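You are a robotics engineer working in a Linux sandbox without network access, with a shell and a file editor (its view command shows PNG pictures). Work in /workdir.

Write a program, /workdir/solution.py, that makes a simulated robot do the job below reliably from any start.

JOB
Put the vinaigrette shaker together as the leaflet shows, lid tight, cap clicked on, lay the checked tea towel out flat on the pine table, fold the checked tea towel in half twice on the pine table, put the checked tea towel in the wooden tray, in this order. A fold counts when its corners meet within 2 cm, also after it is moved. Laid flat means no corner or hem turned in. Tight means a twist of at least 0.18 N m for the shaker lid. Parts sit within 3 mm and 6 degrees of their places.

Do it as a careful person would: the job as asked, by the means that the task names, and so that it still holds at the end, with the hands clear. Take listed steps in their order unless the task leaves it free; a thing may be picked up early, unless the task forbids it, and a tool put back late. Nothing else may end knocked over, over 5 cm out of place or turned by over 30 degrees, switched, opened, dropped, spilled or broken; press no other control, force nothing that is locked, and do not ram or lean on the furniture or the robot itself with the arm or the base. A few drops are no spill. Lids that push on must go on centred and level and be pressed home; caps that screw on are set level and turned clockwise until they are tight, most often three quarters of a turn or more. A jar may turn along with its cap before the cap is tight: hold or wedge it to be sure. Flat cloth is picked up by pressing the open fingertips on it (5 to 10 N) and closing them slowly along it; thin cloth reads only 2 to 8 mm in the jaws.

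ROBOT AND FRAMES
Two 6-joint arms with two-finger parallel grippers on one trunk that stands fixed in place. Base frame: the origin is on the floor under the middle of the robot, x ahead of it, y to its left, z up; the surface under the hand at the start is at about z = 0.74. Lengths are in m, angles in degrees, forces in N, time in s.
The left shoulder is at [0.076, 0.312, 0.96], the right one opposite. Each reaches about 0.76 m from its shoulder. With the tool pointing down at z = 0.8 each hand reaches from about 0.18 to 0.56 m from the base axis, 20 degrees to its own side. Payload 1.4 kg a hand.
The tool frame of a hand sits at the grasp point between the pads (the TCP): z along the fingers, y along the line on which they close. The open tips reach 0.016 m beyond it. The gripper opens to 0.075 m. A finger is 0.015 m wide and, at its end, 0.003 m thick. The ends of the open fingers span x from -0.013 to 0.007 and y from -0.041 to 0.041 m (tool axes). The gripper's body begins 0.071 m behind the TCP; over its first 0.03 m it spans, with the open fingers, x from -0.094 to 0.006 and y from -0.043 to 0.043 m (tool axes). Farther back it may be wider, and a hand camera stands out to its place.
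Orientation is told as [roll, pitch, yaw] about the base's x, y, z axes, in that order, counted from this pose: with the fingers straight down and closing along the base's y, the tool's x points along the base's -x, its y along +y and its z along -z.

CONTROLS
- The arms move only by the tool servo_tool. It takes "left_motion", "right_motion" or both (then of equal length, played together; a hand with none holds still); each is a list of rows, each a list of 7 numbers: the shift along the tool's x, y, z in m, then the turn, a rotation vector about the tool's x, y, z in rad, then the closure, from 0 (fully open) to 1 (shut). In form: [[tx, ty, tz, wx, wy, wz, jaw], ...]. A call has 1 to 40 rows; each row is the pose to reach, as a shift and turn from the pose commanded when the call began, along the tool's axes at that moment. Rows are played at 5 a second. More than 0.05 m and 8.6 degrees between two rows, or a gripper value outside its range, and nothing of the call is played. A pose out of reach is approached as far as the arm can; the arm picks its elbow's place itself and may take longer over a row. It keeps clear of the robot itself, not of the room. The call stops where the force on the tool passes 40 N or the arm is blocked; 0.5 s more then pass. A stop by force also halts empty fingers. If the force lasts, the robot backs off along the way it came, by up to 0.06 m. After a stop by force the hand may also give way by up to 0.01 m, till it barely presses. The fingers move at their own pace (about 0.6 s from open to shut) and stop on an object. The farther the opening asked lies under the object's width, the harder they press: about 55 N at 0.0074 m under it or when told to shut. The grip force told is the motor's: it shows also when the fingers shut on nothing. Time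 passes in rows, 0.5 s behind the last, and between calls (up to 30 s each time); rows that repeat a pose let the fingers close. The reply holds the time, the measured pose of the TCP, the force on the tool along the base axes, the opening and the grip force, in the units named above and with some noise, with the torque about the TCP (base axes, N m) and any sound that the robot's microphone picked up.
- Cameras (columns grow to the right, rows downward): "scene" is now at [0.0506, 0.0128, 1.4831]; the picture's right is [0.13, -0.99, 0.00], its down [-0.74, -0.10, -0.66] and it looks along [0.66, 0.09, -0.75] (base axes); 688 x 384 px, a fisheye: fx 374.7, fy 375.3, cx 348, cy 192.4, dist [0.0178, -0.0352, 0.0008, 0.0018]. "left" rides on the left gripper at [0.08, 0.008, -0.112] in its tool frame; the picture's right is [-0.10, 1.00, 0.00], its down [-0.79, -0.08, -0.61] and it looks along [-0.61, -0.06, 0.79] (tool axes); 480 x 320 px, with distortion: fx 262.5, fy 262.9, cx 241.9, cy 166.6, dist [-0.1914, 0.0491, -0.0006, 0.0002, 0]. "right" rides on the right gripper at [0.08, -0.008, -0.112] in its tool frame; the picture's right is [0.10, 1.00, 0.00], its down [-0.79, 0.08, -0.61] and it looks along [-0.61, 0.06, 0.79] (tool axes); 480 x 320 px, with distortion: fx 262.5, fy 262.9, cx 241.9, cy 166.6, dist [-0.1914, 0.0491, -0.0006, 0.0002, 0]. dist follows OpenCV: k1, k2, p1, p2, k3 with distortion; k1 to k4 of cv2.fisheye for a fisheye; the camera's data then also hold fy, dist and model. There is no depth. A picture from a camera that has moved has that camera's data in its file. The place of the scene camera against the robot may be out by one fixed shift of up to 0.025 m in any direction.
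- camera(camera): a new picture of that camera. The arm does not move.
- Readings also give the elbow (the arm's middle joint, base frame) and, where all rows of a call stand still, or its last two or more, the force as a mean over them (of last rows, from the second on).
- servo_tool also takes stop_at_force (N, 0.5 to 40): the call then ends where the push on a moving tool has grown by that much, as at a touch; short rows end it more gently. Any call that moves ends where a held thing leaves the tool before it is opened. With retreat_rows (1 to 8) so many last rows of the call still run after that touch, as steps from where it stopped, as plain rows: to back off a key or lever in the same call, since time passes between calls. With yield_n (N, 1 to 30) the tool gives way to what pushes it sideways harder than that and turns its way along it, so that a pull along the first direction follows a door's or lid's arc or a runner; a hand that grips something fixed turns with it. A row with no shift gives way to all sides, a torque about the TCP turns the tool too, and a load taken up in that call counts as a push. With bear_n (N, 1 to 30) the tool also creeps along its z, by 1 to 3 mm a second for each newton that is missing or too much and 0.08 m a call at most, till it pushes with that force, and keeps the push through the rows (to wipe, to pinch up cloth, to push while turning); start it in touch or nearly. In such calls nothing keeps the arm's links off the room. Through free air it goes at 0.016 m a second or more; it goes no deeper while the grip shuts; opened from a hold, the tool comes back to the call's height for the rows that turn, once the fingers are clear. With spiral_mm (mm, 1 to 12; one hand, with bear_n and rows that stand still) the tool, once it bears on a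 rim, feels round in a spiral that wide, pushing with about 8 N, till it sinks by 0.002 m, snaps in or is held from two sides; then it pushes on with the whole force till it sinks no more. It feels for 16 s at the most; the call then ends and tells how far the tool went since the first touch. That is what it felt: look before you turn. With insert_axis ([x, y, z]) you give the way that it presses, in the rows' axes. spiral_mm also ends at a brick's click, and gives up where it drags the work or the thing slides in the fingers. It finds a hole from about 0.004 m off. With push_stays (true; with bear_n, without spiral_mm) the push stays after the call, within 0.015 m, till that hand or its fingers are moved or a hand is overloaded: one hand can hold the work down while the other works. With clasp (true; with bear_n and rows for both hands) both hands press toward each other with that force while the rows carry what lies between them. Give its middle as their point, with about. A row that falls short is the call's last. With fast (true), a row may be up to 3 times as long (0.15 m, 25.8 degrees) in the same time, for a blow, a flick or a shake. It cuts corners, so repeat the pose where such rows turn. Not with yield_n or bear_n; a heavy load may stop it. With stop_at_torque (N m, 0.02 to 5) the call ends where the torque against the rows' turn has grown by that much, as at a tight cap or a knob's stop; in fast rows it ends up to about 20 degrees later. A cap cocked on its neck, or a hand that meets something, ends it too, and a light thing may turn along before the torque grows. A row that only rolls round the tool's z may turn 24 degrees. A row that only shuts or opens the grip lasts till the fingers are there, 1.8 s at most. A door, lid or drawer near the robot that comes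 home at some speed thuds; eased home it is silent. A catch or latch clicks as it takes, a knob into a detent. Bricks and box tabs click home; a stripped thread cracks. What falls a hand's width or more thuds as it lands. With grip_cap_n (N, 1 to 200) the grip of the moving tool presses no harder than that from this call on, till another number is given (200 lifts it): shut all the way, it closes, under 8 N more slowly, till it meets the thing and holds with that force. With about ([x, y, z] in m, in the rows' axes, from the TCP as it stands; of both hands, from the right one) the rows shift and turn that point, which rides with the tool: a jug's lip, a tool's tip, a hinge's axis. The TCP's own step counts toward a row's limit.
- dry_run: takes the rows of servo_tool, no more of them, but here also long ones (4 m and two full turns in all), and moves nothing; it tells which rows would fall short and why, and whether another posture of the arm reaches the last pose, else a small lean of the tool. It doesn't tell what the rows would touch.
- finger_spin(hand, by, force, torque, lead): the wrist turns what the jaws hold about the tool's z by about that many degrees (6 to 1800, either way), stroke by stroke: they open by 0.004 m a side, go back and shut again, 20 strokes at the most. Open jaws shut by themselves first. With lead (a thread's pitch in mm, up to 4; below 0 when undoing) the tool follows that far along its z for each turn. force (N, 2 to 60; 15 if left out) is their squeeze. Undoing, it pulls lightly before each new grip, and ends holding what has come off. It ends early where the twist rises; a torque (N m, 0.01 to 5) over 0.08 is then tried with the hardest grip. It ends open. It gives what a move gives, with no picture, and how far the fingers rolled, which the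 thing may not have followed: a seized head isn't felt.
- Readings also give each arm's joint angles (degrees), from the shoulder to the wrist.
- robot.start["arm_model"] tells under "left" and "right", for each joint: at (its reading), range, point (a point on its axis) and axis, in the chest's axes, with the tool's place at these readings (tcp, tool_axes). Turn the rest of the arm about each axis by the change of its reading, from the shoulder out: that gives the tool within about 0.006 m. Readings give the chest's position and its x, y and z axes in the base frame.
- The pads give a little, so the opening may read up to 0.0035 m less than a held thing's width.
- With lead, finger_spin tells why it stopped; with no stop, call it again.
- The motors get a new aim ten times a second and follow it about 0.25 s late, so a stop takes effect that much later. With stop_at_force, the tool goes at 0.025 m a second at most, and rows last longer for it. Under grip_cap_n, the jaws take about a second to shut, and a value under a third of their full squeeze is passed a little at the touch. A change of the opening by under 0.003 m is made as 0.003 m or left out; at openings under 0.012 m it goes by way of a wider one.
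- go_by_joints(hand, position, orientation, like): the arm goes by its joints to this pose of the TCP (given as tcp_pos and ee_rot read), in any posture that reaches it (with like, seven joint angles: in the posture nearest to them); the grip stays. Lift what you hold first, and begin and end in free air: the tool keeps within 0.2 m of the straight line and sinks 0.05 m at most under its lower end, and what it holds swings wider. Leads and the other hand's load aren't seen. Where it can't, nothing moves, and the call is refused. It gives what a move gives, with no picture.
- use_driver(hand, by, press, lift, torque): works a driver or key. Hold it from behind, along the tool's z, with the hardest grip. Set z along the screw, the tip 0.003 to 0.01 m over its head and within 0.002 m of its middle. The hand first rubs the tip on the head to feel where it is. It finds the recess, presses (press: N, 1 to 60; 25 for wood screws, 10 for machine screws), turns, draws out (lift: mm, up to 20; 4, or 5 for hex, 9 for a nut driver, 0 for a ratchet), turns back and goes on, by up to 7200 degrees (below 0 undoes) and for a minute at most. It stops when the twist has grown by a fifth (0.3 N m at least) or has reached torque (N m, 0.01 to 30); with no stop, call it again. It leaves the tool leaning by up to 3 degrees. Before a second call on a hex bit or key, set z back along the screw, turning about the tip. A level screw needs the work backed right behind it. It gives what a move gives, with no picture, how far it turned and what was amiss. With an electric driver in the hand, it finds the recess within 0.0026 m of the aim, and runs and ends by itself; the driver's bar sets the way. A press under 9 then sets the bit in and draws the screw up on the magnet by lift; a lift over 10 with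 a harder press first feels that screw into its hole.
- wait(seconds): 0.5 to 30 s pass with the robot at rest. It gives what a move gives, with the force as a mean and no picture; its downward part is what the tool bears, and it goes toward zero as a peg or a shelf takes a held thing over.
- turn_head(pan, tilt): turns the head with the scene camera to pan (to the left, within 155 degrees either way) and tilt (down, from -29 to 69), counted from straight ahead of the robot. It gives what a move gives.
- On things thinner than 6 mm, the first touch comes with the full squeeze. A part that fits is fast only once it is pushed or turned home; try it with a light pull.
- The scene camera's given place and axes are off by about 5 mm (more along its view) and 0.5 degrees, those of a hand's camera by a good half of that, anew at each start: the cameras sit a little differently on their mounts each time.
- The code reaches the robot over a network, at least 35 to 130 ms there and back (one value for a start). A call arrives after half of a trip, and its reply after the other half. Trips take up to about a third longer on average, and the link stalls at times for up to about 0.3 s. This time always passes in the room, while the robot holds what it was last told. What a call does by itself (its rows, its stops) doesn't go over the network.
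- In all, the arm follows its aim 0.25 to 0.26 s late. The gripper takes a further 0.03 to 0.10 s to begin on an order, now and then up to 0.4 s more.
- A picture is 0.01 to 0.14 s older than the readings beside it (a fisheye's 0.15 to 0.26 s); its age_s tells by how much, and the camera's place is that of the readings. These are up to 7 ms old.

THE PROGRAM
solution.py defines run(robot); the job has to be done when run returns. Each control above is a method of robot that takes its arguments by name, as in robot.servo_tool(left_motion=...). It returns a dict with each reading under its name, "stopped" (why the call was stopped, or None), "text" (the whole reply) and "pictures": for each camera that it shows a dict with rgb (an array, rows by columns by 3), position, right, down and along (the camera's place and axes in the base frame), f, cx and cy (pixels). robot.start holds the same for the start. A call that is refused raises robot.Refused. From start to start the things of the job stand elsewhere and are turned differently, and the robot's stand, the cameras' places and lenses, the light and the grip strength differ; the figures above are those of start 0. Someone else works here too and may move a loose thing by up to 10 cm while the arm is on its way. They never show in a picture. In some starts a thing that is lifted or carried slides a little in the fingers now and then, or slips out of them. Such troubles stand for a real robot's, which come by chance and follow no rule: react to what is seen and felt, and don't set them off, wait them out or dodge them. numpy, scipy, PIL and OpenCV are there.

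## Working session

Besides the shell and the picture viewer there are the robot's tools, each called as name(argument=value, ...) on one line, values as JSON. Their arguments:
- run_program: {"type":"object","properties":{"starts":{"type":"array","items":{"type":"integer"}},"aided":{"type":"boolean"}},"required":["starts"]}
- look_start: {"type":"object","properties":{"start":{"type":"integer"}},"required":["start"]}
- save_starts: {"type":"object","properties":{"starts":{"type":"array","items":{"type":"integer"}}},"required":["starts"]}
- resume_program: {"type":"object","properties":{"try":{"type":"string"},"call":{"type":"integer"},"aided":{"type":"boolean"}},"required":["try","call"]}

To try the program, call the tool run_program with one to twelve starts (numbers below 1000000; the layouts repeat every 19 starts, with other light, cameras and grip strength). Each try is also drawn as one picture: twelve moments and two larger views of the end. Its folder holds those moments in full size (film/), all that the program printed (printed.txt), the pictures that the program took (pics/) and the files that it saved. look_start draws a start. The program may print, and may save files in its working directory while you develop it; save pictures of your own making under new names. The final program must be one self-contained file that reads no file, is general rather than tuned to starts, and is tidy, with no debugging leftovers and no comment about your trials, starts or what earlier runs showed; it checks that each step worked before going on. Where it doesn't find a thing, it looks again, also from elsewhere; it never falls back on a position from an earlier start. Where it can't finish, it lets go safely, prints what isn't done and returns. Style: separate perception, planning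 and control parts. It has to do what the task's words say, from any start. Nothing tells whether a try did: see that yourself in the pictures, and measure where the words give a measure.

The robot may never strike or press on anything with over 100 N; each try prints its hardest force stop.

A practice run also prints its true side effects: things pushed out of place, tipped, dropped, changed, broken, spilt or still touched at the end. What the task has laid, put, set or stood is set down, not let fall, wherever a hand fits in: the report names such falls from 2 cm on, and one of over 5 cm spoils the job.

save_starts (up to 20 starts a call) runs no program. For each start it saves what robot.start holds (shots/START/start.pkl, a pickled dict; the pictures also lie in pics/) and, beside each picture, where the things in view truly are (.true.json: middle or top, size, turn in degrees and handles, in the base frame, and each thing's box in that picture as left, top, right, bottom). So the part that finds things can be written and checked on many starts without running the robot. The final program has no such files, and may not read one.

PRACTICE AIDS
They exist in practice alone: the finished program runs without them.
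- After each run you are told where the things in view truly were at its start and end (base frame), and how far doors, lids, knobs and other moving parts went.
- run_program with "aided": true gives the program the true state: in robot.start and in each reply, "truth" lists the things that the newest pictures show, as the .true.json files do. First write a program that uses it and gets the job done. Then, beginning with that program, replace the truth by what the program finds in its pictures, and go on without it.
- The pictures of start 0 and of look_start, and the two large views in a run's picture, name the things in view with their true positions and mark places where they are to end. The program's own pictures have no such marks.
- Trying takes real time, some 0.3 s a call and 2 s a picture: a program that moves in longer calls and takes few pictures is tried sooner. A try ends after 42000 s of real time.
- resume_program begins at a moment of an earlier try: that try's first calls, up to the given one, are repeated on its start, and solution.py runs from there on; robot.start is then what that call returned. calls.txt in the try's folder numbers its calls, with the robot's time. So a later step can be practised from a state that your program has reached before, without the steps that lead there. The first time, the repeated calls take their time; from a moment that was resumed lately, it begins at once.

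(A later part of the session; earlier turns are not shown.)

run_program(starts=[218,219,220,221,222,223,224,225,226,227,228,229], aided=true)

```text
start 218: the program ran to its end; ended at 1543 s after 744 calls; force stops 0; side effects: none; picture: runs/139_start218/film.png
truly, at the start (base frame, m): vinaigrette shaker middle [0.513, 0.185, 0.8], turned -138.0 degrees; strainer insert middle [0.443, 0.354, 0.754], turned 168.0 degrees; shaker lid middle [0.257, 0.418, 0.765], turned -116.0 degrees; spout cap middle [0.306, 0.14, 0.748], turned -28.0 degrees; checked tea towel middle [0.383, -0.037, 0.763], its own corners [[0.408, -0.098, 0.741], [0.269, 0.015, 0.741], [0.307, -0.087, 0.75], [0.577, -0.024, 0.741]], 17% lying open; pine table top [0.535, 0.0, 0.74], turned -90.0 degrees; linen tray top [0.328, -0.369, 0.745], turned -92.0 degrees; prep board middle [0.355, 0.339, 0.743], turned -97.0 degrees; wooden tray middle [0.328, -0.369, 0.755], turned -92.0 degrees
truly, at the end (base frame, m): vinaigrette shaker middle [0.306, 0.542, 0.8], turned 15.0 degrees; shaker lid middle [0.306, 0.542, 0.862], turned -176.0 degrees; spout cap middle [0.306, 0.542, 0.878], turned 61.0 degrees; checked tea towel middle [0.43, 0.028, 0.743], its own corners [[0.557, -0.204, 0.747], [0.581, 0.245, 0.741], [0.289, 0.288, 0.761], [0.242, -0.201, 0.741]], 88% lying open; pine table top [0.535, 0.0, 0.74], turned -90.0 degrees; linen tray top [0.328, -0.369, 0.745], turned -92.0 degrees; wooden tray middle [0.328, -0.369, 0.755], turned -92.0 degrees; prep board middle [0.355, 0.339, 0.743], turned -97.0 degrees
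[73] TROUBLE 156 stopped in row 4 (left hand): the held thing left  ['bring', 'pick', 'straight']
[139] TROUBLE 294 the bottle with the strainer is no longer where it ['bring', 'carry']
[167] TROUBLE 352 the lid is no longer where it was ['bring', 'pick', 'grasp']
[348] shaker 710 lid[0.306, 0.542, 0.862]t0y-176 cap[0.306, 0.542, 0.878]t0y61
Stopped, as the towel does not come to lie flat. Not done: lay the towel out flat; fold the towel twice; put the towel in the tray; see that the board is in its place.
real 3652 calls 744

start 219: the program ran to its end; ended at 1658 s after 754 calls; force stops 0; side effects: none; picture: runs/139_start219/film.png
truly, at the start (base frame, m): vinaigrette shaker middle [0.459, 0.108, 0.8], turned -180.0 degrees; strainer insert middle [0.391, 0.342, 0.752], turned 60.0 degrees; shaker lid middle [0.251, 0.28, 0.766], turned 120.0 degrees; spout cap middle [0.321, 0.061, 0.748], turned -24.0 degrees; checked tea towel middle [0.406, -0.083, 0.765], its own corners [[0.442, -0.137, 0.741], [0.28, -0.06, 0.742], [0.319, -0.151, 0.741], [0.585, -0.034, 0.741]], 16% lying open; linen tray top [0.348, -0.493, 0.745], turned -86.0 degrees; prep board middle [0.355, 0.25, 0.743], turned -90.0 degrees
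truly, at the end (base frame, m): vinaigrette shaker middle [0.505, 0.182, 0.768], turned -39.0 degrees; strainer insert middle [0.436, 0.481, 0.747], turned 142.0 degrees; shaker lid middle [0.251, 0.28, 0.766], turned 120.0 degrees; spout cap middle [0.6, 0.041, 0.748], turned -18.0 degrees; checked tea towel middle [0.466, -0.065, 0.744], its own corners [[0.576, -0.348, 0.741], [0.535, 0.122, 0.75], [0.392, 0.167, 0.753], [0.245, -0.246, 0.748]], 73% lying open; pine table top [0.535, -0.1, 0.74], turned -90.0 degrees; linen tray top [0.348, -0.493, 0.745], turned -86.0 degrees; wooden tray middle [0.348, -0.493, 0.755], turned -86.0 degrees; prep board middle [0.355, 0.25, 0.743], turned -90.0 degrees
[79] TROUBLE 172 stopped in row 12 (left hand): the held thing left ['lower', 'settle', 'play']
[290] TROUBLE 637 the strainer is not in the fingers as it should be ['bring', 'upright', 'pick']
[327] TROUBLE 720 the strainer is not in the fingers as it should be ['bring', 'upright', 'pick']
[382] TROUBLE 845 the strainer is not in the fingers as it should be ['bring', 'upright', 'pick']
[385] SHAKER FAILED ", line 3903, in repeated
    if not FAILED: _repeated(rig,step,recover,4)
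                   ~~~~~~~~~^^^^^^^^^^^^^^^^^^^^
  File "solution.py", line 3732, in repeated
    raise GaveUp("a step keeps failing")
<run_path>.GaveUp: a step keeps failing

[386] shaker 851 lid[0.251, 0.28, 0.766]t0y120 cap[0.325, 0.056, 0.748]t0y-27
Stopped, as the towel does not come to lie flat. Not done: lay the towel out flat; fold the towel twice; put the towel in the tray; see that the board is in its place.
real 3914 calls 754

start 220: the program ran to its end; ended at 1557 s after 718 calls; force stops 0; side effects: none; picture: runs/139_start220/film.png
truly, at the start (base frame, m): vinaigrette shaker middle [0.381, 0.198, 0.807], turned 29.0 degrees; strainer insert middle [0.457, 0.335, 0.753], turned 102.0 degrees; shaker lid middle [0.321, 0.326, 0.766], turned 98.0 degrees; spout cap middle [0.302, 0.161, 0.755], turned 169.0 degrees; checked tea towel middle [0.364, -0.093, 0.767], its own corners [[0.377, -0.157, 0.741], [0.25, -0.033, 0.741], [0.262, -0.141, 0.741], [0.549, -0.107, 0.741]], 16% lying open; pine table top [0.535, -0.1, 0.74], turned -90.0 degrees; linen tray top [0.321, -0.473, 0.745], turned -95.0 degrees; prep board middle [0.355, 0.248, 0.743], turned -86.0 degrees; wooden tray middle [0.321, -0.473, 0.755], turned -95.0 degrees
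truly, at the end (base frame, m): vinaigrette shaker middle [0.376, 0.452, 0.8], turned 97.0 degrees; shaker lid middle [0.376, 0.452, 0.862], turned 72.0 degrees; spout cap middle [0.376, 0.452, 0.878], turned -121.0 degrees; checked tea towel middle [0.423, -0.092, 0.744], its own corners [[0.617, -0.309, 0.743], [0.51, 0.129, 0.747], [0.237, 0.133, 0.741], [0.303, -0.339, 0.755]], 86% lying open; pine table top [0.535, -0.1, 0.74], turned -90.0 degrees; linen tray top [0.321, -0.473, 0.745], turned -95.0 degrees; wooden tray middle [0.321, -0.473, 0.755], turned -95.0 degrees; prep board middle [0.359, 0.26, 0.743], turned -89.0 degrees
[250] shaker 518 lid[0.376, 0.452, 0.862]t0y72 cap[0.376, 0.452, 0.878]t0y-121
[383] flat 815 [8 9 5 2] [490 352 493 349] [602 606] 0.99 0.75
[399] balance left -2 0.0022
[415] balance right 1 0.002
[429] checked 927 [[365 362] [246 249]] 11 2 near [-4 -1] far [-10 -10] z [5 1 1 9]
[473] TROUBLE not both False
[479] checked 1025 [[335 350] [248 240]] 16 -15 near [6 1] far [-11 -11] z [4 1 1 10]
[479] TROUBLE 1025 the first fold has come apart ['take_end', 'checked', 'judge']
Stopped, as the towel does not come to lie flat. Not done: lay the towel out flat; fold the towel twice; put the towel in the tray; see that the board is in its place.
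real 4128 calls 718

start 221: the program ran to its end; ended at 1569 s after 736 calls; force stops 0; side effects: none; picture: runs/139_start221/film.png
truly, at the start (base frame, m): vinaigrette shaker middle [0.509, 0.074, 0.767], turned -155.0 degrees; strainer insert middle [0.448, 0.303, 0.754], turned 159.0 degrees; shaker lid middle [0.282, 0.337, 0.766], turned -8.0 degrees; spout cap middle [0.346, 0.157, 0.753], turned 35.0 degrees; checked tea towel middle [0.399, -0.081, 0.766], its own corners [[0.431, -0.139, 0.741], [0.279, -0.05, 0.741], [0.314, -0.144, 0.741], [0.57, -0.023, 0.741]], 16% lying open; pine table top [0.535, -0.1, 0.74], turned -90.0 degrees; linen tray top [0.352, -0.455, 0.745], turned -83.0 degrees; prep board middle [0.36, 0.251, 0.743], turned -91.0 degrees; wooden tray middle [0.352, -0.455, 0.755], turned -83.0 degrees
truly, at the end (base frame, m): vinaigrette shaker middle [0.378, 0.454, 0.8], turned -93.0 degrees; shaker lid middle [0.378, 0.454, 0.862], turned -100.0 degrees; spout cap middle [0.378, 0.454, 0.878], turned 149.0 degrees; checked tea towel middle [0.418, -0.006, 0.744], its own corners [[0.585, -0.254, 0.746], [0.526, 0.183, 0.747], [0.289, 0.246, 0.748], [0.239, -0.238, 0.746]], 88% lying open; pine table top [0.535, -0.1, 0.74], turned -90.0 degrees; linen tray top [0.352, -0.455, 0.745], turned -83.0 degrees; wooden tray middle [0.352, -0.455, 0.755], turned -83.0 degrees; prep board middle [0.354, 0.25, 0.743], turned -92.0 degrees
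[293] shaker 597 lid[0.378, 0.454, 0.862]t0y-100 cap[0.378, 0.454, 0.878]t0y149
Stopped, as the towel does not come to lie flat. Not done: lay the towel out flat; fold the towel twice; put the towel in the tray; see that the board is in its place.
real 4310 calls 736

start 222: the program ran to its end; ended at 1505 s after 741 calls; force stops 0; side effects: none; picture: runs/139_start222/film.png
truly, at the start (base frame, m): vinaigrette shaker middle [0.437, 0.268, 0.807], turned -147.0 degrees; strainer insert middle [0.399, 0.439, 0.753], turned 103.0 degrees; shaker lid middle [0.306, 0.414, 0.766], turned -23.0 degrees; spout cap middle [0.327, 0.158, 0.748], turned -173.0 degrees; checked tea towel middle [0.364, -0.018, 0.769], its own corners [[0.379, -0.076, 0.741], [0.249, 0.04, 0.741], [0.273, -0.06, 0.753], [0.561, -0.004, 0.741]], 16% lying open; pine table top [0.535, 0.0, 0.74], turned -90.0 degrees; linen tray top [0.329, -0.378, 0.745], turned -81.0 degrees; prep board middle [0.355, 0.35, 0.743], turned -90.0 degrees; wooden tray middle [0.329, -0.378, 0.755], turned -81.0 degrees
truly, at the end (base frame, m): vinaigrette shaker middle [0.31, 0.543, 0.8], turned -77.0 degrees; shaker lid middle [0.31, 0.543, 0.862], turned -64.0 degrees; spout cap middle [0.31, 0.543, 0.878], turned -99.0 degrees; checked tea towel middle [0.4, 0.006, 0.744], its own corners [[0.532, 0.239, 0.742], [0.558, -0.232, 0.744], [0.272, -0.153, 0.78], [0.237, 0.251, 0.751]], 87% lying open; pine table top [0.535, 0.0, 0.74], turned -90.0 degrees; linen tray top [0.329, -0.378, 0.745], turned -81.0 degrees; wooden tray middle [0.329, -0.378, 0.755], turned -81.0 degrees; prep board middle [0.355, 0.353, 0.743], turned -91.0 degrees
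[262] shaker 519 lid[0.31, 0.543, 0.862]t0y-64 cap[0.31, 0.543, 0.878]t0y-99
Stopped, as the towel does not come to lie flat. Not done: lay the towel out flat; fold the towel twice; put the towel in the tray; see that the board is in its place.
real 4106 calls 741

start 223: the program ran to its end; ended at 1708 s after 796 calls; force stops 0; side effects: none; picture: runs/139_start223/film.png
truly, at the start (base frame, m): vinaigrette shaker middle [0.465, 0.147, 0.807], turned 35.0 degrees; strainer insert middle [0.414, 0.263, 0.754], turned -36.0 degrees; shaker lid middle [0.304, 0.223, 0.766], turned -93.0 degrees; spout cap middle [0.31, 0.013, 0.748], turned -18.0 degrees; checked tea towel middle [0.363, -0.129, 0.768], its own corners [[0.392, -0.19, 0.741], [0.242, -0.096, 0.741], [0.293, -0.183, 0.745], [0.542, -0.084, 0.741]], 16% lying open; pine table top [0.535, -0.15, 0.74], turned -90.0 degrees; linen tray top [0.32, -0.508, 0.745], turned -90.0 degrees; prep board middle [0.362, 0.185, 0.743], turned -93.0 degrees; wooden tray middle [0.32, -0.508, 0.755], turned -90.0 degrees
truly, at the end (base frame, m): vinaigrette shaker middle [0.39, 0.401, 0.8], turned 98.0 degrees; shaker lid middle [0.39, 0.401, 0.862], turned -61.0 degrees; spout cap middle [0.39, 0.401, 0.878], turned 48.0 degrees; checked tea towel middle [0.323, -0.516, 0.749], its own corners [[0.216, -0.404, 0.751], [0.22, -0.408, 0.746], [0.212, -0.432, 0.753], [0.208, -0.433, 0.749]], 27% lying open; pine table top [0.535, -0.15, 0.74], turned -90.0 degrees; linen tray top [0.32, -0.509, 0.745], turned -90.0 degrees; wooden tray middle [0.32, -0.509, 0.755], turned -90.0 degrees; prep board middle [0.359, 0.188, 0.743], turned -95.0 degrees
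[102] TROUBLE 221 the lid is no longer where it was ['bring', 'pick', 'grasp']
[286] shaker 594 lid[0.39, 0.401, 0.862]t0y-61 cap[0.39, 0.401, 0.878]t0y48
[596] flat 1266 [5 4 5 21] [494 352 483 347] [608 593] 0.97 0.761
[610] balance left -7 0.0022
[617] TROUBLE 1316 the arm fell short of its way ['take_middle', 'press_ridges', 'approach']
[622] checked 1332 [[358 359] [499 494]] 9 1 [[4 491] [-341 471] [-350 7]] z [4 6 21 5] max 600
[634] balance left 3 0.0024
[647] balance right 0 0.0024
[662] checked 1434 [[359 379] [239 250]] 17 -2 near [-49 -14] far [-22 -4] z [6 5 1 8]
It may be that the corners of the first fold do not meet.
[701] both? 4 0.0024 [5, 7, 53, 63]
[722] over [10 13] [4 0] [-1 1] drag [-9 0] [[-16 -1] [15 3] [-3 8]] z [1 4 26 14] max 38
[731] checked 1580 [[183 193] [256 259]] 11 -6 [[-15 -1] [11 -3] [-4 11]] z [1 3 4 7] max 26
[735] corners [[-18 -3] [-19 -1] [-7 9] [-15 -1] [-15 0]] 16
[791] shut 0.0037 [[-15 -2] [11 -3] [-3 9]] z [1 3 4 7] max 26
Stopped, as time. Not done: put the towel in the tray; see that the board is in its place.
real 4134 calls 796

start 224: the program ran to its end; ended at 1619 s after 753 calls; force stops 0; side effects: none; picture: runs/139_start224/film.png
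truly, at the start (base frame, m): vinaigrette shaker middle [0.51, 0.137, 0.8], turned -5.0 degrees; strainer insert middle [0.44, 0.343, 0.754], turned -102.0 degrees; shaker lid middle [0.313, 0.318, 0.766], turned -173.0 degrees; spout cap middle [0.289, 0.113, 0.748], turned 113.0 degrees; checked tea towel middle [0.403, -0.118, 0.764], its own corners [[0.426, -0.178, 0.741], [0.28, -0.075, 0.741], [0.32, -0.17, 0.75], [0.581, -0.079, 0.741]], 17% lying open; linen tray top [0.357, -0.484, 0.745], turned -79.0 degrees; prep board middle [0.344, 0.274, 0.743], turned -79.0 degrees
truly, at the end (base frame, m): vinaigrette shaker middle [0.381, 0.456, 0.8], turned -39.0 degrees; shaker lid middle [0.381, 0.456, 0.862], turned 153.0 degrees; spout cap middle [0.381, 0.456, 0.878], turned -173.0 degrees; checked tea towel middle [0.421, -0.078, 0.742], its own corners [[0.557, -0.318, 0.741], [0.516, 0.167, 0.741], [0.226, 0.152, 0.752], [0.267, -0.33, 0.741]], 89% lying open; pine table top [0.535, -0.1, 0.74], turned -90.0 degrees; linen tray top [0.357, -0.484, 0.745], turned -79.0 degrees; wooden tray middle [0.357, -0.484, 0.755], turned -79.0 degrees; prep board middle [0.341, 0.274, 0.743], turned -80.0 degrees
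[75] TROUBLE 167 stopped in row 6 (left hand): the held thing left  ['bring', 'carry', 'travel']
[283] shaker 577 lid[0.381, 0.456, 0.862]t0y153 cap[0.381, 0.456, 0.878]t0y-173
[644] TROUBLE 1361 the right hand has no hold on the towel ['trail', 'carry', 'check_grips']
Stopped, as the towel does not come to lie flat. Not done: lay the towel out flat; fold the towel twice; put the towel in the tray; see that the board is in its place.
real 4069 calls 753

start 225: the program ran to its end; ended at 1603 s after 726 calls; force stops 0; side effects: none; picture: runs/139_start225/film.png
truly, at the start (base frame, m): vinaigrette shaker middle [0.387, -0.028, 0.8], turned 142.0 degrees; strainer insert middle [0.367, 0.234, 0.754], turned -14.0 degrees; shaker lid middle [0.485, 0.213, 0.764], turned -16.0 degrees; spout cap middle [0.331, 0.096, 0.755], turned 177.0 degrees; checked tea towel middle [0.419, -0.219, 0.763], its own corners [[0.443, -0.276, 0.741], [0.299, -0.169, 0.741], [0.334, -0.27, 0.749], [0.609, -0.188, 0.742]], 17% lying open; pine table top [0.535, -0.2, 0.74], turned -90.0 degrees; linen tray top [0.335, -0.552, 0.745], turned -80.0 degrees; prep board middle [0.353, 0.152, 0.743], turned -91.0 degrees; wooden tray middle [0.335, -0.552, 0.755], turned -80.0 degrees
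truly, at the end (base frame, m): vinaigrette shaker middle [0.406, 0.35, 0.8], turned 116.0 degrees; shaker lid middle [0.406, 0.35, 0.862], turned -73.0 degrees; spout cap middle [0.406, 0.35, 0.878], turned -143.0 degrees; checked tea towel middle [0.459, -0.193, 0.749], its own corners [[0.413, -0.312, 0.75], [0.385, -0.195, 0.756], [0.506, 0.077, 0.749], [0.235, -0.221, 0.741]], 40% lying open; pine table top [0.535, -0.2, 0.74], turned -90.0 degrees; linen tray top [0.335, -0.552, 0.745], turned -80.0 degrees; wooden tray middle [0.335, -0.552, 0.755], turned -80.0 degrees
[300] shaker 618 lid[0.406, 0.35, 0.862]t0y-73 cap[0.406, 0.35, 0.878]t0y-143
[446] flat 922 [5 25 3 4] [492 352 487 357] [612 596] 0.97 0.765
[462] balance left 0 0.0022
[476] balance right 2 0.0022
[490] checked 1022 [[362 368] [247 248]] 3 -5 near [-56 -42] far [-2 1] z [17 1 1 5]
[528] both? -4 0.0025 [1, 6, 65, 68]
[549] over [10 13] [10 -1] [-14 9] drag [-7 7] [[-12 4] [19 2] [13 5]] z [1 5 30 32] max 40
[551] over [10 13] [1 0] [-13 7] drag [3 5] [[-12 4] [9 4] [3 6]] z [1 5 30 32] max 33
[560] checked 1165 [[200 202] [249 255]] 15 -3 [[-12 3] [9 -5] [5 0]] z [1 3 4 21] max 25
[564] corners [[-13 6] [-14 7] [5 1] [0 5] [-12 12]] 20
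[580] TROUBLE 1204 a pose is out of the right arm's reach ['take_crease', 'travel', 'follow']
[585] checked 1212 [[185 193] [248 246]] 17 -75 [[-13 2] [9 -5] [5 0]] z [1 3 3 21] max 26
[586] TROUBLE 1212 a pose is out of the right arm's reach ['take_crease', 'travel', 'follow']
[591] checked 1220 [[184 193] [247 247]] 17 -75 [[-13 2] [9 -5] [5 0]] z [1 3 3 21] max 26
[592] TROUBLE 1220 a pose is out of the right arm's reach ['take_crease', 'travel', 'follow']
[665] TROUBLE 1441 the towel's lowest corner is out of reach ['trail']
Stopped, as the towel does not come to lie flat. Not done: lay the towel out flat; fold the towel twice; put the towel in the tray; see that the board is in its place.
real 4132 calls 726

start 226: the program ran to its end; ended at 1626 s after 790 calls; force stops 0; side effects: none; picture: runs/139_start226/film.png
truly, at the start (base frame, m): vinaigrette shaker middle [0.412, 0.078, 0.767], turned -9.0 degrees; strainer insert middle [0.419, 0.279, 0.754], turned 81.0 degrees; shaker lid middle [0.32, 0.309, 0.766], turned -132.0 degrees; spout cap middle [0.344, 0.199, 0.755], turned 171.0 degrees; checked tea towel middle [0.355, -0.07, 0.765], its own corners [[0.375, -0.13, 0.741], [0.243, -0.02, 0.741], [0.276, -0.127, 0.746], [0.555, -0.071, 0.741]], 18% lying open; pine table top [0.535, -0.1, 0.74], turned -90.0 degrees; linen tray top [0.349, -0.45, 0.745], turned -76.0 degrees; prep board middle [0.355, 0.25, 0.743], turned -90.0 degrees
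truly, at the end (base frame, m): vinaigrette shaker middle [0.378, 0.453, 0.8], turned -170.0 degrees; shaker lid middle [0.378, 0.453, 0.862], turned -150.0 degrees; spout cap middle [0.378, 0.453, 0.878], turned -149.0 degrees; checked tea towel middle [0.371, -0.452, 0.749], its own corners [[0.245, -0.397, 0.76], [0.243, -0.397, 0.753], [0.227, -0.41, 0.748], [0.231, -0.41, 0.746]], 26% lying open; pine table top [0.535, -0.1, 0.74], turned -90.0 degrees; linen tray top [0.349, -0.45, 0.745], turned -76.0 degrees; wooden tray middle [0.349, -0.45, 0.755], turned -76.0 degrees; prep board middle [0.354, 0.25, 0.743], turned -90.0 degrees
[285] shaker 587 lid[0.378, 0.453, 0.862]t0y-150 cap[0.378, 0.453, 0.878]t0y-149
[534] flat 1103 [7 8 1 8] [494 345 490 353] [605 602] 0.98 0.756
[549] balance left 2 0.0022
[562] balance right -1 0.0022
[576] checked 1198 [[361 358] [242 249]] 8 -5 near [-2 -6] far [-3 -6] z [13 3 4 9]
[612] both? 1 0.0031 [3, 13, 54, 66]
[624] TROUBLE 1280 the left hand has no hold on the towel ['take_end', 'pinch_crease', 'pinch']
[634] checked 1304 [[365 360] [243 247]] 7 -8 near [-1 -3] far [-4 -5] z [13 3 3 11]
[671] both? -1 0.0025 [3, 13, 64, 75]
[693] over [10 13] [6 16] [-1 1] drag [-6 -3] [[-6 -3] [6 16] [7 17]] z [1 2 26 38] max 43
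[695] over [10 13] [0 12] [-1 1] drag [1 -2] [[-5 -3] [-1 14] [1 15]] z [1 2 25 37] max 40
[704] checked 1448 [[202 187] [249 242]] 27 -5 [[-5 -3] [-15 22] [-17 25]] z [1 2 6 12] max 33
[708] corners [[-6 -4] [-7 -2] [-19 -14] [-4 -11] [-5 -11]] 16
[777] shut 0.0038 [[-5 -3] [-17 21] [-18 24]] z [1 2 6 13] max 32
[785] checked 1612 [[193 192] [259 269]] 14 -76 [[-1 -4] [-10 15] [-9 17]] z [6 8 13 20] max 25
[785] in tray 7
[789] corners [[7 -6] [-4 16] [0 15]] 24
It may be that the corners have parted on the way into the tray.
real 4035 calls 790

start 227: the program ran to its end; ended at 1621 s after 768 calls; force stops 0; side effects: none; picture: runs/139_start227/film.png
truly, at the start (base frame, m): vinaigrette shaker middle [0.419, 0.075, 0.807], turned 136.0 degrees; strainer insert middle [0.47, 0.217, 0.754], turned -52.0 degrees; shaker lid middle [0.308, 0.17, 0.766], turned 96.0 degrees; spout cap middle [0.291, -0.061, 0.748], turned 94.0 degrees; checked tea towel middle [0.359, -0.156, 0.766], its own corners [[0.372, -0.222, 0.741], [0.252, -0.096, 0.741], [0.272, -0.195, 0.744], [0.553, -0.143, 0.742]], 16% lying open; pine table top [0.535, -0.2, 0.74], turned -90.0 degrees; linen tray top [0.344, -0.559, 0.745], turned -75.0 degrees; prep board middle [0.355, 0.15, 0.743], turned -90.0 degrees
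truly, at the end (base frame, m): vinaigrette shaker middle [0.404, 0.346, 0.8], turned -139.0 degrees; shaker lid middle [0.404, 0.346, 0.862], turned 77.0 degrees; spout cap middle [0.404, 0.346, 0.878], turned 175.0 degrees; checked tea towel middle [0.393, -0.156, 0.743], its own corners [[0.241, -0.416, 0.747], [0.215, 0.075, 0.755], [0.481, 0.098, 0.743], [0.563, -0.365, 0.751]], 88% lying open; pine table top [0.535, -0.2, 0.74], turned -90.0 degrees; linen tray top [0.344, -0.559, 0.745], turned -75.0 degrees; wooden tray middle [0.344, -0.559, 0.755], turned -75.0 degrees
[264] shaker 528 lid[0.404, 0.346, 0.862]t0y77 cap[0.404, 0.346, 0.878]t0y175
[538] TROUBLE 1100 the right hand has no hold on the towel ['trail', 'carry', 'check_grips']
[670] TROUBLE 1409 the left hand has no hold on the towel ['stretch', 'abreast', 'carry']
Stopped, as the towel does not come to lie flat. Not done: lay the towel out flat; fold the towel twice; put the towel in the tray; see that the board is in its place.
real 4261 calls 768

start 228: the program ran to its end; ended at 1655 s after 801 calls; force stops 0; side effects: none; picture: runs/139_start228/film.png
truly, at the start (base frame, m): vinaigrette shaker middle [0.379, 0.209, 0.807], turned 16.0 degrees; strainer insert middle [0.478, 0.251, 0.754], turned 120.0 degrees; shaker lid middle [0.338, 0.304, 0.766], turned -9.0 degrees; spout cap middle [0.278, 0.161, 0.753], turned -159.0 degrees; checked tea towel middle [0.366, -0.056, 0.764], its own corners [[0.399, -0.111, 0.741], [0.241, -0.029, 0.741], [0.31, -0.112, 0.751], [0.552, -0.01, 0.741]], 16% lying open; pine table top [0.535, -0.1, 0.74], turned -90.0 degrees; linen tray top [0.347, -0.467, 0.745], turned -91.0 degrees; prep board middle [0.356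, 0.25, 0.743], turned -92.0 degrees
truly, at the end (base frame, m): vinaigrette shaker middle [0.381, 0.452, 0.8], turned 82.0 degrees; shaker lid middle [0.381, 0.452, 0.862], turned -41.0 degrees; spout cap middle [0.389, 0.258, 0.76], turned 173.0 degrees; checked tea towel middle [0.322, -0.108, 0.749], its own corners [[0.301, 0.196, 0.748], [0.397, -0.22, 0.741], [0.306, -0.381, 0.757], [0.493, -0.004, 0.746]], 41% lying open; pine table top [0.535, -0.1, 0.74], turned -90.0 degrees; linen tray top [0.347, -0.467, 0.745], turned -91.0 degrees; wooden tray middle [0.347, -0.467, 0.755], turned -91.0 degrees; prep board middle [0.337, 0.239, 0.743], turned -95.0 degrees
[232] TROUBLE 456 stopped in row 6 (left hand): the held thing left  ['bring', 'carry', 'travel']
[357] TROUBLE 726 the cap is not in the fingers as it should be ['bring', 'upright', 'pick']
[427] TROUBLE 914 the cap is not in the fingers as it should be ['bring', 'upright', 'pick']
[449] TROUBLE 967 the cap is not in the fingers as it should be ['bring', 'upright', 'pick']
[452] SHAKER FAILED ", line 3903, in repeated
    if not FAILED: _repeated(rig,step,recover,4)
                   ~~~~~~~~~^^^^^^^^^^^^^^^^^^^^
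  File "solution.py", line 3732, in repeated
    raise GaveUp("a step keeps failing")
<run_path>.GaveUp: a step keeps failing

[453] shaker 976 lid[0.381, 0.452, 0.862]t0y-41 cap[0.406, 0.268, 0.76]t90y173
Stopped, as the towel does not come to lie flat. Not done: lay the towel out flat; fold the towel twice; put the towel in the tray; see that the board is in its place.
real 3491 calls 801

start 229: the program ran to its end; ended at 1621 s after 755 calls; force stops 0; side effects: none; picture: runs/139_start229/film.png
truly, at the start (base frame, m): vinaigrette shaker middle [0.393, 0.081, 0.8], turned 98.0 degrees; strainer insert middle [0.446, 0.343, 0.754], turned -79.0 degrees; shaker lid middle [0.354, 0.296, 0.766], turned 171.0 degrees; spout cap middle [0.211, 0.14, 0.748], turned 157.0 degrees; checked tea towel middle [0.355, -0.118, 0.766], its own corners [[0.364, -0.182, 0.741], [0.237, -0.065, 0.741], [0.257, -0.157, 0.745], [0.544, -0.13, 0.741]], 17% lying open; pine table top [0.535, -0.1, 0.74], turned -90.0 degrees; linen tray top [0.325, -0.437, 0.745], turned -100.0 degrees; prep board middle [0.402, 0.265, 0.743], turned -97.0 degrees; wooden tray middle [0.325, -0.437, 0.755], turned -100.0 degrees
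truly, at the end (base frame, m): vinaigrette shaker middle [0.377, 0.455, 0.8], turned 172.0 degrees; shaker lid middle [0.377, 0.455, 0.862], turned 141.0 degrees; spout cap middle [0.377, 0.455, 0.878], turned 107.0 degrees; checked tea towel middle [0.407, -0.06, 0.742], its own corners [[0.192, -0.274, 0.741], [0.283, 0.21, 0.753], [0.629, 0.146, 0.741], [0.54, -0.322, 0.743]], 97% lying open; pine table top [0.535, -0.1, 0.74], turned -90.0 degrees; linen tray top [0.325, -0.437, 0.745], turned -100.0 degrees; wooden tray middle [0.325, -0.437, 0.755], turned -100.0 degrees; prep board middle [0.405, 0.267, 0.743], turned -97.0 degrees
[264] shaker 524 lid[0.377, 0.455, 0.862]t0y141 cap[0.377, 0.455, 0.878]t0y107
[275] TROUBLE 551 the right hand has no hold on the towel ['trail', 'carry', 'check_grips']
[316] TROUBLE 650 the towel does not come taut between the hands ['stretch']
[356] TROUBLE 746 a corner of the towel is out of reach ['take_corners', 'take_corners', 'take_corners']
Stopped, as the towel does not come to lie flat. Not done: lay the towel out flat; fold the towel twice; put the towel in the tray; see that the board is in its place.
real 4080 calls 755
```

```bash
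cd /workdir/dev; cat a2.py | head -30; grep -hE "landed.*tuck|pass |hang|flat\?|stretched" ../runs/139_start218/trace.txt | cut -c1-230 | head -50
```

```text
import re,glob,sys,numpy as np
for f in sorted(g for p in sys.argv[1:] for g in glob.glob(f'../runs/{p}*/trace.txt')):
    out=[f.split('/')[2]]
    for l in open(f):
        w=l.split()
        if len(w)<2: continue
        if w[1]=='laid':
            o=float(w[4]); c=np.array([float(x) for x in re.findall(r'-?\d\.\d*',l.split('top')[1])[1:]]).reshape(4,3)
            sd=np.linalg.norm(c-np.roll(c,-1,0),axis=1); df=np.round((np.array([.495,.35,.495,.35])-sd)*1000).astype(int)
            out.append(f"<{w[0][1:-1]}: {o} {df.max()}>")
        elif w[1]=='pass': out.append(w[3][0]+('A' if w[2]=='1' else 'B')+(w[4] if len(w)>4 else ''))
        elif w[1]=='patted': out.append('p')
        elif w[1]=='shown': out.append('show')
        elif w[1]=='hang' and out[-1]=='show': out.append('lay')
        elif w[1]=='TROUBLE': out.append('T')
        elif w[1]=='flat': out.append('FLAT')
    print(' '.join(out)[:1200],'\n')
[384] stretched 0.4559 0.5959 0.5715 3.475 open 0.16 top 1.107 [ 0.415 -0.028  0.864] [0.443 0.297 1.073] [0.426 0.112 0.822] [ 0.391 -0.283  1.1  ]
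[387] hang [[432, -30, 116], [456, 288, 342], [445, 116, 80], [403, -276, 363]] []
[415] stretched 0.4045 0.4845 0.4538 5.114 open 0.11 top 1.119 [ 0.381 -0.209  0.779] [0.387 0.234 0.806] [0.385 0.25  1.119] [ 0.367 -0.224  1.114]
[418] hang [[392, -202, 42], [391, 233, 77], [390, 247, 391], [374, -220, 379]] []
[421] landed [[535, -223, 1], [551, 259, 1], [266, 250, 35], [259, -207, 18]] tuck 18
[424] hang [[388, -207, 42], [412, 268, 79], [388, 243, 389], [373, -221, 377]] []
[427] landed [[528, -224, 1], [564, 263, 1], [268, 250, 35], [261, -207, 18]] tuck 20
[430] hang [[386, -213, 41], [432, 263, 70], [385, 243, 383], [372, -223, 377]] []
[433] landed [[527, -220, 1], [574, 269, 1], [267, 250, 36], [259, -207, 18]] tuck 13
[436] hang [[366, -209, 43], [425, 273, 76], [387, 243, 390], [372, -222, 379]] []
[439] landed [[509, -222, 5], [563, 262, 1], [267, 249, 37], [258, -208, 18]] tuck 25
[447] flat? 98 [336, 500] [326, 477] 21 [1, 1, 0, 1] -1 241 sides [487, 317, 469, 263] diag [548, 569] open 0.88 top 0.76
[464] pass -1 astride 45
[469] stretched 0.4199 0.4599 0.4454 3.527 open 0.11 top 1.126 [ 0.355 -0.205  0.794] [0.396 0.269 0.827] [0.383 0.256 1.12 ] [ 0.356 -0.214  1.113]
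[472] hang [[369, -206, 52], [389, 275, 86], [382, 256, 384], [359, -212, 374]] []
[475] landed [[507, -226, 1], [556, 261, 1], [262, 255, 37], [238, -201, 23]] tuck 7
[478] hang [[372, -208, 49], [416, 275, 85], [382, 251, 385], [356, -214, 371]] []
[481] landed [[512, -228, 1], [562, 261, 1], [263, 254, 37], [239, -202, 23]] tuck 8
[484] hang [[374, -212, 53], [416, 273, 81], [382, 252, 383], [359, -213, 373]] []
[487] landed [[518, -229, 1], [557, 260, 1], [262, 254, 38], [237, -202, 22]] tuck 10
[490] hang [[373, -211, 51], [403, 274, 81], [381, 252, 382], [357, -212, 372]] []
[493] landed [[515, -228, 1], [561, 262, 1], [262, 254, 36], [239, -202, 21]] tuck 5
[502] flat? 102 [338, 501] [332, 490] 15 [0, 1, 0, 1] -1 220 sides [489, 334, 476, 297] diag [565, 588] open 0.92 top 0.757
[522] pass 1 blunt 45
[527] stretched 0.4407 0.4807 0.4665 3.621 open 0.1 top 1.133 [ 0.37  -0.2    1.104] [0.402 0.274 1.133] [0.427 0.245 0.789] [ 0.361 -0.232  0.818]
[530] hang [[377, -203, 362], [412, 269, 395], [436, 245, 49], [362, -232, 74]] []
[533] landed [[552, -209, 6], [578, 261, 33], [268, 257, 5], [252, -224, 1]] tuck 27
[536] hang [[377, -202, 365], [409, 269, 397], [414, 252, 49], [368, -232, 76]] []
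[539] landed [[551, -208, 6], [577, 261, 33], [274, 255, 5], [251, -223, 1]] tuck 22
[542] hang [[377, -202, 364], [410, 269, 396], [422, 252, 50], [369, -232, 75]] []
[545] landed [[551, -208, 6], [579, 262, 33], [276, 256, 5], [250, -223, 1]] tuck 26
[548] hang [[378, -203, 367], [411, 268, 399], [420, 252, 52], [370, -234, 78]] []
[551] landed [[553, -208, 6], [577, 262, 33], [279, 258, 1], [282, -224, 1]] tuck 32
[560] flat? 96 [321, 500] [307, 492] 21 [1, 1, 1, 0] 2 266 sides [491, 321, 474, 264] diag [532, 593] open 0.88 top 0.768
[574] pass 1 astride 45
[579] stretched 0.4311 0.4711 0.4531 3.625 open 0.11 top 1.121 [ 0.37  -0.201  1.105] [0.415 0.26  1.121] [0.411 0.217 0.785] [ 0.343 -0.263  0.853]
[582] hang [[379, -205, 365], [420, 256, 390], [425, 219, 52], [359, -262, 110]] []
[585] landed [[545, -215, 5], [576, 244, 21], [258, 242, 12], [253, -247, 1]] tuck 29
[588] hang [[375, -205, 365], [416, 256, 386], [423, 219, 49], [355, -259, 107]] []
[591] landed [[546, -215, 6], [576, 244, 23], [275, 240, 1], [254, -247, 3]] tuck 23
[594] hang [[377, -204, 365], [417, 257, 387], [424, 221, 44], [355, -258, 107]] []
[597] landed [[543, -214, 6], [576, 245, 21], [234, 243, 1], [252, -246, 1]] tuck 9
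[606] flat? 107 [335, 499] [325, 489] 12 [1, 1, 1, 0] 2 234 sides [487, 350, 486, 291] diag [559, 604] open 0.91 top 0.755
[646] stretched 0.443 0.563 0.5492 4.07 open 0.14 top 1.107 [ 0.413 -0.088  0.826] [0.407 0.307 1.037] [0.402 0.15  0.92 ] [ 0.394 -0.274  1.084]
[649] hang [[433, -92, 81], [424, 305, 305], [417, 155, 179], [408, -269, 344]] []
[677] stretched 0.373 0.453 0.4386 4.938 open 0.1 top 1.127 [ 0.375 -0.224  0.795] [0.415 0.264 0.818] [0.388 0.241 1.12 ] [ 0.363 -0.206  1.091]
[680] hang [[379, -224, 56], [414, 264, 80], [389, 240, 385], [367, -205, 352]] []
[683] landed [[512, -243, 1], [579, 242, 1], [268, 242, 29], [231, -202, 11]] tuck 13
[686] hang [[382, -241, 54], [414, 252, 40], [389, 237, 384], [367, -207, 349]] []
[689] landed [[511, -242, 1], [517, 241, 1], [268, 242, 31], [232, -202, 10]] tuck 21
```

```bash
cd /workdir/dev; python3 a2.py 139; cat a6.py | cut -c1-220; python3 w3.py 4 0.7 139_218:418,421,439,447,472,475,493,502,530,533,551,560
```

```text
139_start218 T T T <349: 0.17 316> show lay <447: 0.88 87> aB45 <502: 0.92 53> bA45 <560: 0.88 86> aA45 <606: 0.91 59> show lay <710: 0.9 67> aA45 <744: 0.88 54> 

139_start219 T T T T <387: 0.16 316> show lay <486: 0.83 106> bA45 <548: 0.75 144> bA45 <601: 0.76 120> bA45 <653: 0.74 105> show lay show lay <754: 0.73 200> 

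139_start220 <251: 0.16 318> show <296: 0.76 206> aB45 <360: 0.95 16> p p <383: 0.99 5> FLAT T T <484: 0.47 484> show <544: 0.26 448> show lay <641: 0.82 91> bA45 <718: 0.86 77> 

139_start221 <294: 0.16 319> show lay <392: 0.76 110> show lay <492: 0.73 132> show lay <574: 0.8 150> bA45 <626: 0.86 85> bB45 <684: 0.85 101> bA45 <736: 0.88 105> 

139_start222 <263: 0.16 321> show lay <370: 0.86 69> show lay <473: 0.91 45> aB45 <544: 0.9 67> aB45 <601: 0.91 62> aA45 <636: 0.89 40> show lay <741: 0.87 88> 

139_start223 T <287: 0.16 318> show lay show lay <394: 0.79 183> show lay <522: 0.71 162> aA45 <574: 0.94 20> p p <596: 0.97 12> FLAT T 

139_start224 T <284: 0.17 316> show lay <387: 0.87 89> bA45 <447: 0.95 39> p p <470: 0.96 57> p p <494: 0.95 58> aB45 <548: 0.95 37> p p <571: 0.97 53> p p <594: 0.97 55> aA45 <630: 0.92 39> T <649: 0.77 133> show lay <753: 0.89 60> 

139_start225 <301: 0.17 316> show lay <377: 0.88 52> bA45 <412: 0.95 10> <422: 0.96 14> p p <446: 0.97 8> FLAT T T T <597: 0.27 482> show <645: 0.18 464> T <677: 0.14 470> show <726: 0.4 375> 

139_start226 <286: 0.18 323> show lay <380: 0.59 257> show lay <460: 0.84 76> aA45 <499: 0.96 11> <509: 0.97 9> p p <534: 0.98 5> FLAT T 

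139_start227 <265: 0.16 320> show lay <369: 0.9 61> aB45 <427: 0.92 58> aB45 <492: 0.91 44> bA45 <525: 0.93 46> T <543: 0.19 426> show <588: 0.3 230> show <636: 0.5 180> T <682: 0.17 408> show lay <768: 0.88 83> 

139_start228 T T T T <454: 0.17 317> show lay <557: 0.87 90> aA45 <589: 0.91 99> aB45 <687: 0.89 46> bA45 <727: 0.9 60> show lay show lay show lay show <801: 0.41 164> 

139_start229 <265: 0.17 322> T <280: 0.22 313> T <326: 0.19 376> T <361: 0.2 378> show <433: 0.52 202> show lay show lay <540: 0.92 33> aB45 <598: 0.89 100> aB45 <657: 0.89 69> aA45 <712: 0.96 20> <723: 0.95 29> p p <745: 0.97 17> <755: 0.97 19> 

from env import *
import re,subprocess
res={}
for l in subprocess.run('python3 a4.py',shell=True,capture_output=True,text=True).stdout.splitlines():
    if l.startswith('=='): r=l[3:]
    else: res.setdefault(r,[]).append((int(l.split()[0]),l))
out=[]
for run in sys.argv[1:]:
  for d in sorted(glob.glob(f'/workdir/runs/{run}_*')):
    r=d.split('/')[-1]; L=load_log(r); ks=[k for k in L['states'] if k.startswith('laid')]
    layout=unplain(pickle.loads(L['states'][ks[0]][1]))[2][0]
    for l in open(d+'/trace.txt'):
        w=l.split()
        if len(w)>2 and w[1]=='landed' and w[2].startswith('[['):
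            n=int(w[0][1:-1]); v=[v for v in L['views'] if v.fisheye and v.call<=n][-1]
            out.append((r,n,Cloth(v,layout),np.array(v.truth['checked tea towel']['own_corners']),next((x for m,x in res[r] if m>n),'')))
pickle.dump(out,open('/tmp/landed.pkl','wb'))
print(L.keys(),vars(v).keys())
```

View /workdir/view/a.png

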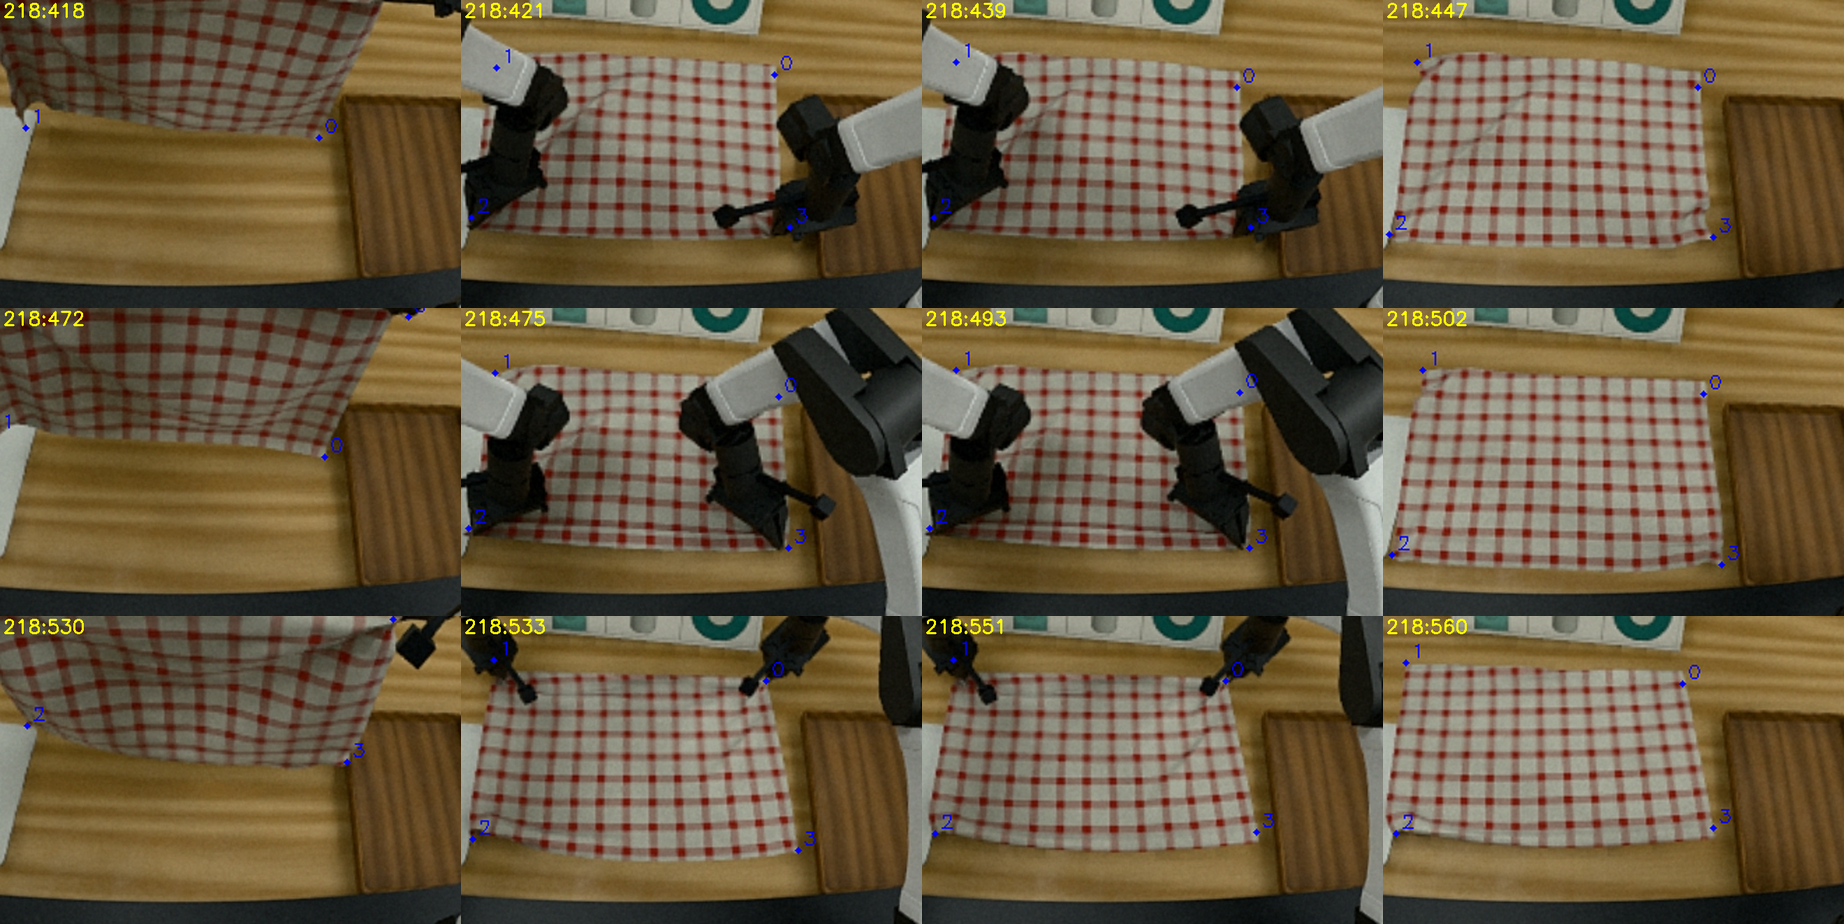

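```bash
cd /workdir/dev; sed -n '/^def lowering/,/^SWING/p' src/32_cloth_planning.py; sed -n '/^def laying/,/^def scooping/p' src_bak_137/32_cloth_planning.py; sed -n '/    def show/,/    def open_out/p;/    def lay_out/,/    def lay_again/p' src_bak_137/60_towel.py; sed -n '/    def tuck/,/^    def /p' src/26_cloth.py; for f in ../runs/139_*/trace.txt; do awk '/ pass /{printf " |%s%s ",substr($4,1,1),($3==1?"A":"B")} / shown /{printf " S%s",$3} /landed.*tuck/{printf " %s",$NF}' $f; echo; done
```

```text
def lowering(drop, top, drag=0.028):
    """The (distance from the end, height) stations, from the height `top` down, of hands that lay out cloth of the length `drop`.

    They go `drag` farther than the cloth is long, so that it stays taut.
    """
    return [(-drag * math.sqrt(height / drop) - draping(height, 0.4 * (drop - height)), height)
            for height in np.arange(top, 0.025, -0.025)] + [(0, 0.008)]


def laying(drop, run_in, doubt):
    """The same after a glide over `run_in`, through the heights at which the hem may touch, so that the table draws it out."""
    glide = [(-run_in, doubt + 0.03), (-run_in, doubt), (-0.1 * run_in, -doubt)]
    glide = [(ahead - drop, drop + height) for ahead, height in glide]
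    return glide + [(max(ahead, glide[-1][0]), height) for ahead, height in lowering(drop, drop - doubt - 0.03)]


SWING = (0.16, 0.053), (0.098, 0.054), (0.05, 0.053), (0.079, 0.013), (0.075, -0.067), (0.103, -0.134), (0.164, -0.157)
def laying(drop, run_in, doubt, drag=0.028):
    """The (distance from the end, height) stations of hands that lay out cloth which hangs `drop` below them.

    They glide in over `run_in`, through the heights at which the hem may touch, so that the table draws it out instead
    of turning it under. Then they go `drag` farther than the cloth is long, so that it stays taut.
    """
    glide = [(-run_in, doubt + 0.03), (-run_in, doubt), (-min(drag, 0.1 * run_in), -doubt)]
    stations = [(ahead - drop, drop + height) for ahead, height in glide]
    for height in np.arange(drop - doubt - 0.03, 0.025, -0.025):
        ahead = -drag * math.sqrt(height / drop) - draping(height, 0.4 * (drop - height))
        stations.append((max(ahead, stations[-1][0]), height))
    return stations + [(0, 0.008)]


def scooping(point, yaw, gap):
    def show(self, side):
        """Lays out the towel, which hangs doubled between the hands, so that the corner of one half shows."""
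        way = [(side * along - 0.008, height) for along, height in ((-0.165, 0.35), (-0.02, 0.225), (0.06, 0.16), (0.133, 0.08))]
        self.abreast(way, self.stretch(way[0], 0) - 0.004, 0, 1)
        cloth = self.survey()
        trace("shown", side, [(round(c.angle), c.sound, mm(norm(c.tip - fingertips(self.rig.right))), near_truth(c.tip, 0.03)) for c in cloth.corners if c.tip[0] * side < 0.4 * side])  #DBG
        return cloth

    def open_out(self, cloth):
    def lay_out(self, side, doubt=0.018):
        """Hangs the towel from the held corners and lays it out.

        The hands part as they open, so that no finger pushes slack into a hem. Beside the board they stay in the air.
        """
        arms, trailing, drop = self.rig.arms, -self.TRAILING * side, self.place.size[0] - self.HELD_INSET
        first = -side * self.place.size[0] / 2 - 0.012 * (side == self.BACK)
        run_in = max(side * (self.place.centre[0] + first - self.depths[side == self.BACK]), 0)
        *way, end = [(first + side * (drop + ahead), height) for ahead, height in laying(drop, run_in, doubt)]
        span = self.stretch((way[0][0] + 0.06 * side, way[0][1]), trailing)
        self.abreast(way[:1], span, trailing, self.PULL, hold=5)
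        spy("hang")  #DBG
        ends = {arm: self.station(arm, *end, span, trailing) for arm in arms}
        parting = {arm: heading(self.place.yaw + arm.side * (90 + trailing))
                   * np.clip(self.layout.tray.distance(ends[arm].point) - 0.035, 0, self.GATHERED / 2) for arm in arms}
        pressing = [arm for arm in arms if self.layout.board.distance(ends[arm].point) > 0.05]
        for arm in arms:
            ends[arm].point[2] += 0 if arm in pressing else BOARD_HEIGHT + 0.002
            ends[arm] = plan_landing(arms, arm, ends[arm], parting[arm], self.room)
        self.carry({arm: [replace(self.station(arm, *station, span, trailing), lean=ends[arm].lean) for station in way[1:]] + [ends[arm]]
                    for arm in arms}, 0.016, push=self.pull(self.PULL))
        spy("landed")  #DBG
        if pressing:
            self.press({arm: arm.target.raised(-end[1]) for arm in pressing}, 7)
        self.smooth_out({arm: arm.target.shifted(parting[arm]) for arm in arms}, self.GATHERED)

    def lay_again(self, cloth, side):
    def tuck(self, held, balls):
        """How far the free end of the towel, laid down by two `held` corners, is turned in, as far as the arms' `balls` let it show."""
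        middle, hull = self.checks.mean(0), ConvexHull(self.contour).equations
        weave = Weave(self.checks, middle, weave_yaw(self.checks, bearing(middle - np.mean(held, 0)[:2])))
        rays = unit(np.insert(self.contour, 2, TABLE, axis=1) - self.eye)
        usable = (norm(np.cross(np.array(balls) - self.eye, rays[:, None, None])) > Chain.RADII + 0.008).all((1, 2))
        usable &= (self.contour @ hull[:, :2].T + hull[:, 2]).max(1) > -0.005
        start = np.mean([weave.spot(point) for point in held], 0)
        along, aside = np.array([weave.spot(point) for point in self.contour[usable][::3]]).reshape(-1, 2).T
        end = along > max(along.max(initial=0) - 0.1, start[0] + 0.2)
        if not end.any():
            return math.inf
        hem = max(np.percentile(along[end], 85) - 0.0045, start[0] + 0.29)
        hem += ((MARGINS - hem) % CHECK).min()
        return np.minimum(hem - along, 0.241 - abs(aside - CHECK * round(start[1] / CHECK)))[end].max()

    def top(self):
 S1 18 20 13 25 |aB  7 8 10 5 |bA  27 22 26 32 |aA  29 23 9 S1 13 21 20 19 |aA  5
 S1 33 31 31 25 |bA  53 49 50 43 |bA  40 39 32 33 |bA  27 29 27 47 S1 S-1 51 51 51 50
 S1 |aB  1000 1 S1 S1 28 22 14 13 |bA  31 30 31 30
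 S1 46 14 26 15 S1 44 11 12 16 S1 -2 |bA  24 25 26 24 |bB  9 6 6 10 |bA  29 28 28 27
 S1 30 28 30 27 S1 11 11 10 10 |aB  12 12 12 12 |aB  11 12 11 11 |aA  3 S1 13 28 14 10
 S1 S-1 88 88 92 92 S1 70 70 70 70 |aA  5
 S1 8 34 43 44 |bA  22 19 16 16 |aB  6 15 16 15 |aA  7 S1 38 41 15 16
 S1 -202 |bA  10 S1 S1
 S1 114 106 106 103 S1 5 |aA  8
 S1 33 6 31 17 |aB  17 15 16 15 |aB  13 12 14 13 |bA  2 S1 S1 S1 3
 S1 7 27 27 26 |aA  7 |aB  25 27 26 26 |bA  2 S1 S-1 S1 S-1
 S1 S1 S-1 18 14 15 14 |aB  34 32 36 38 |aB  37 43 41 37 |aA  19 16 15 15
```

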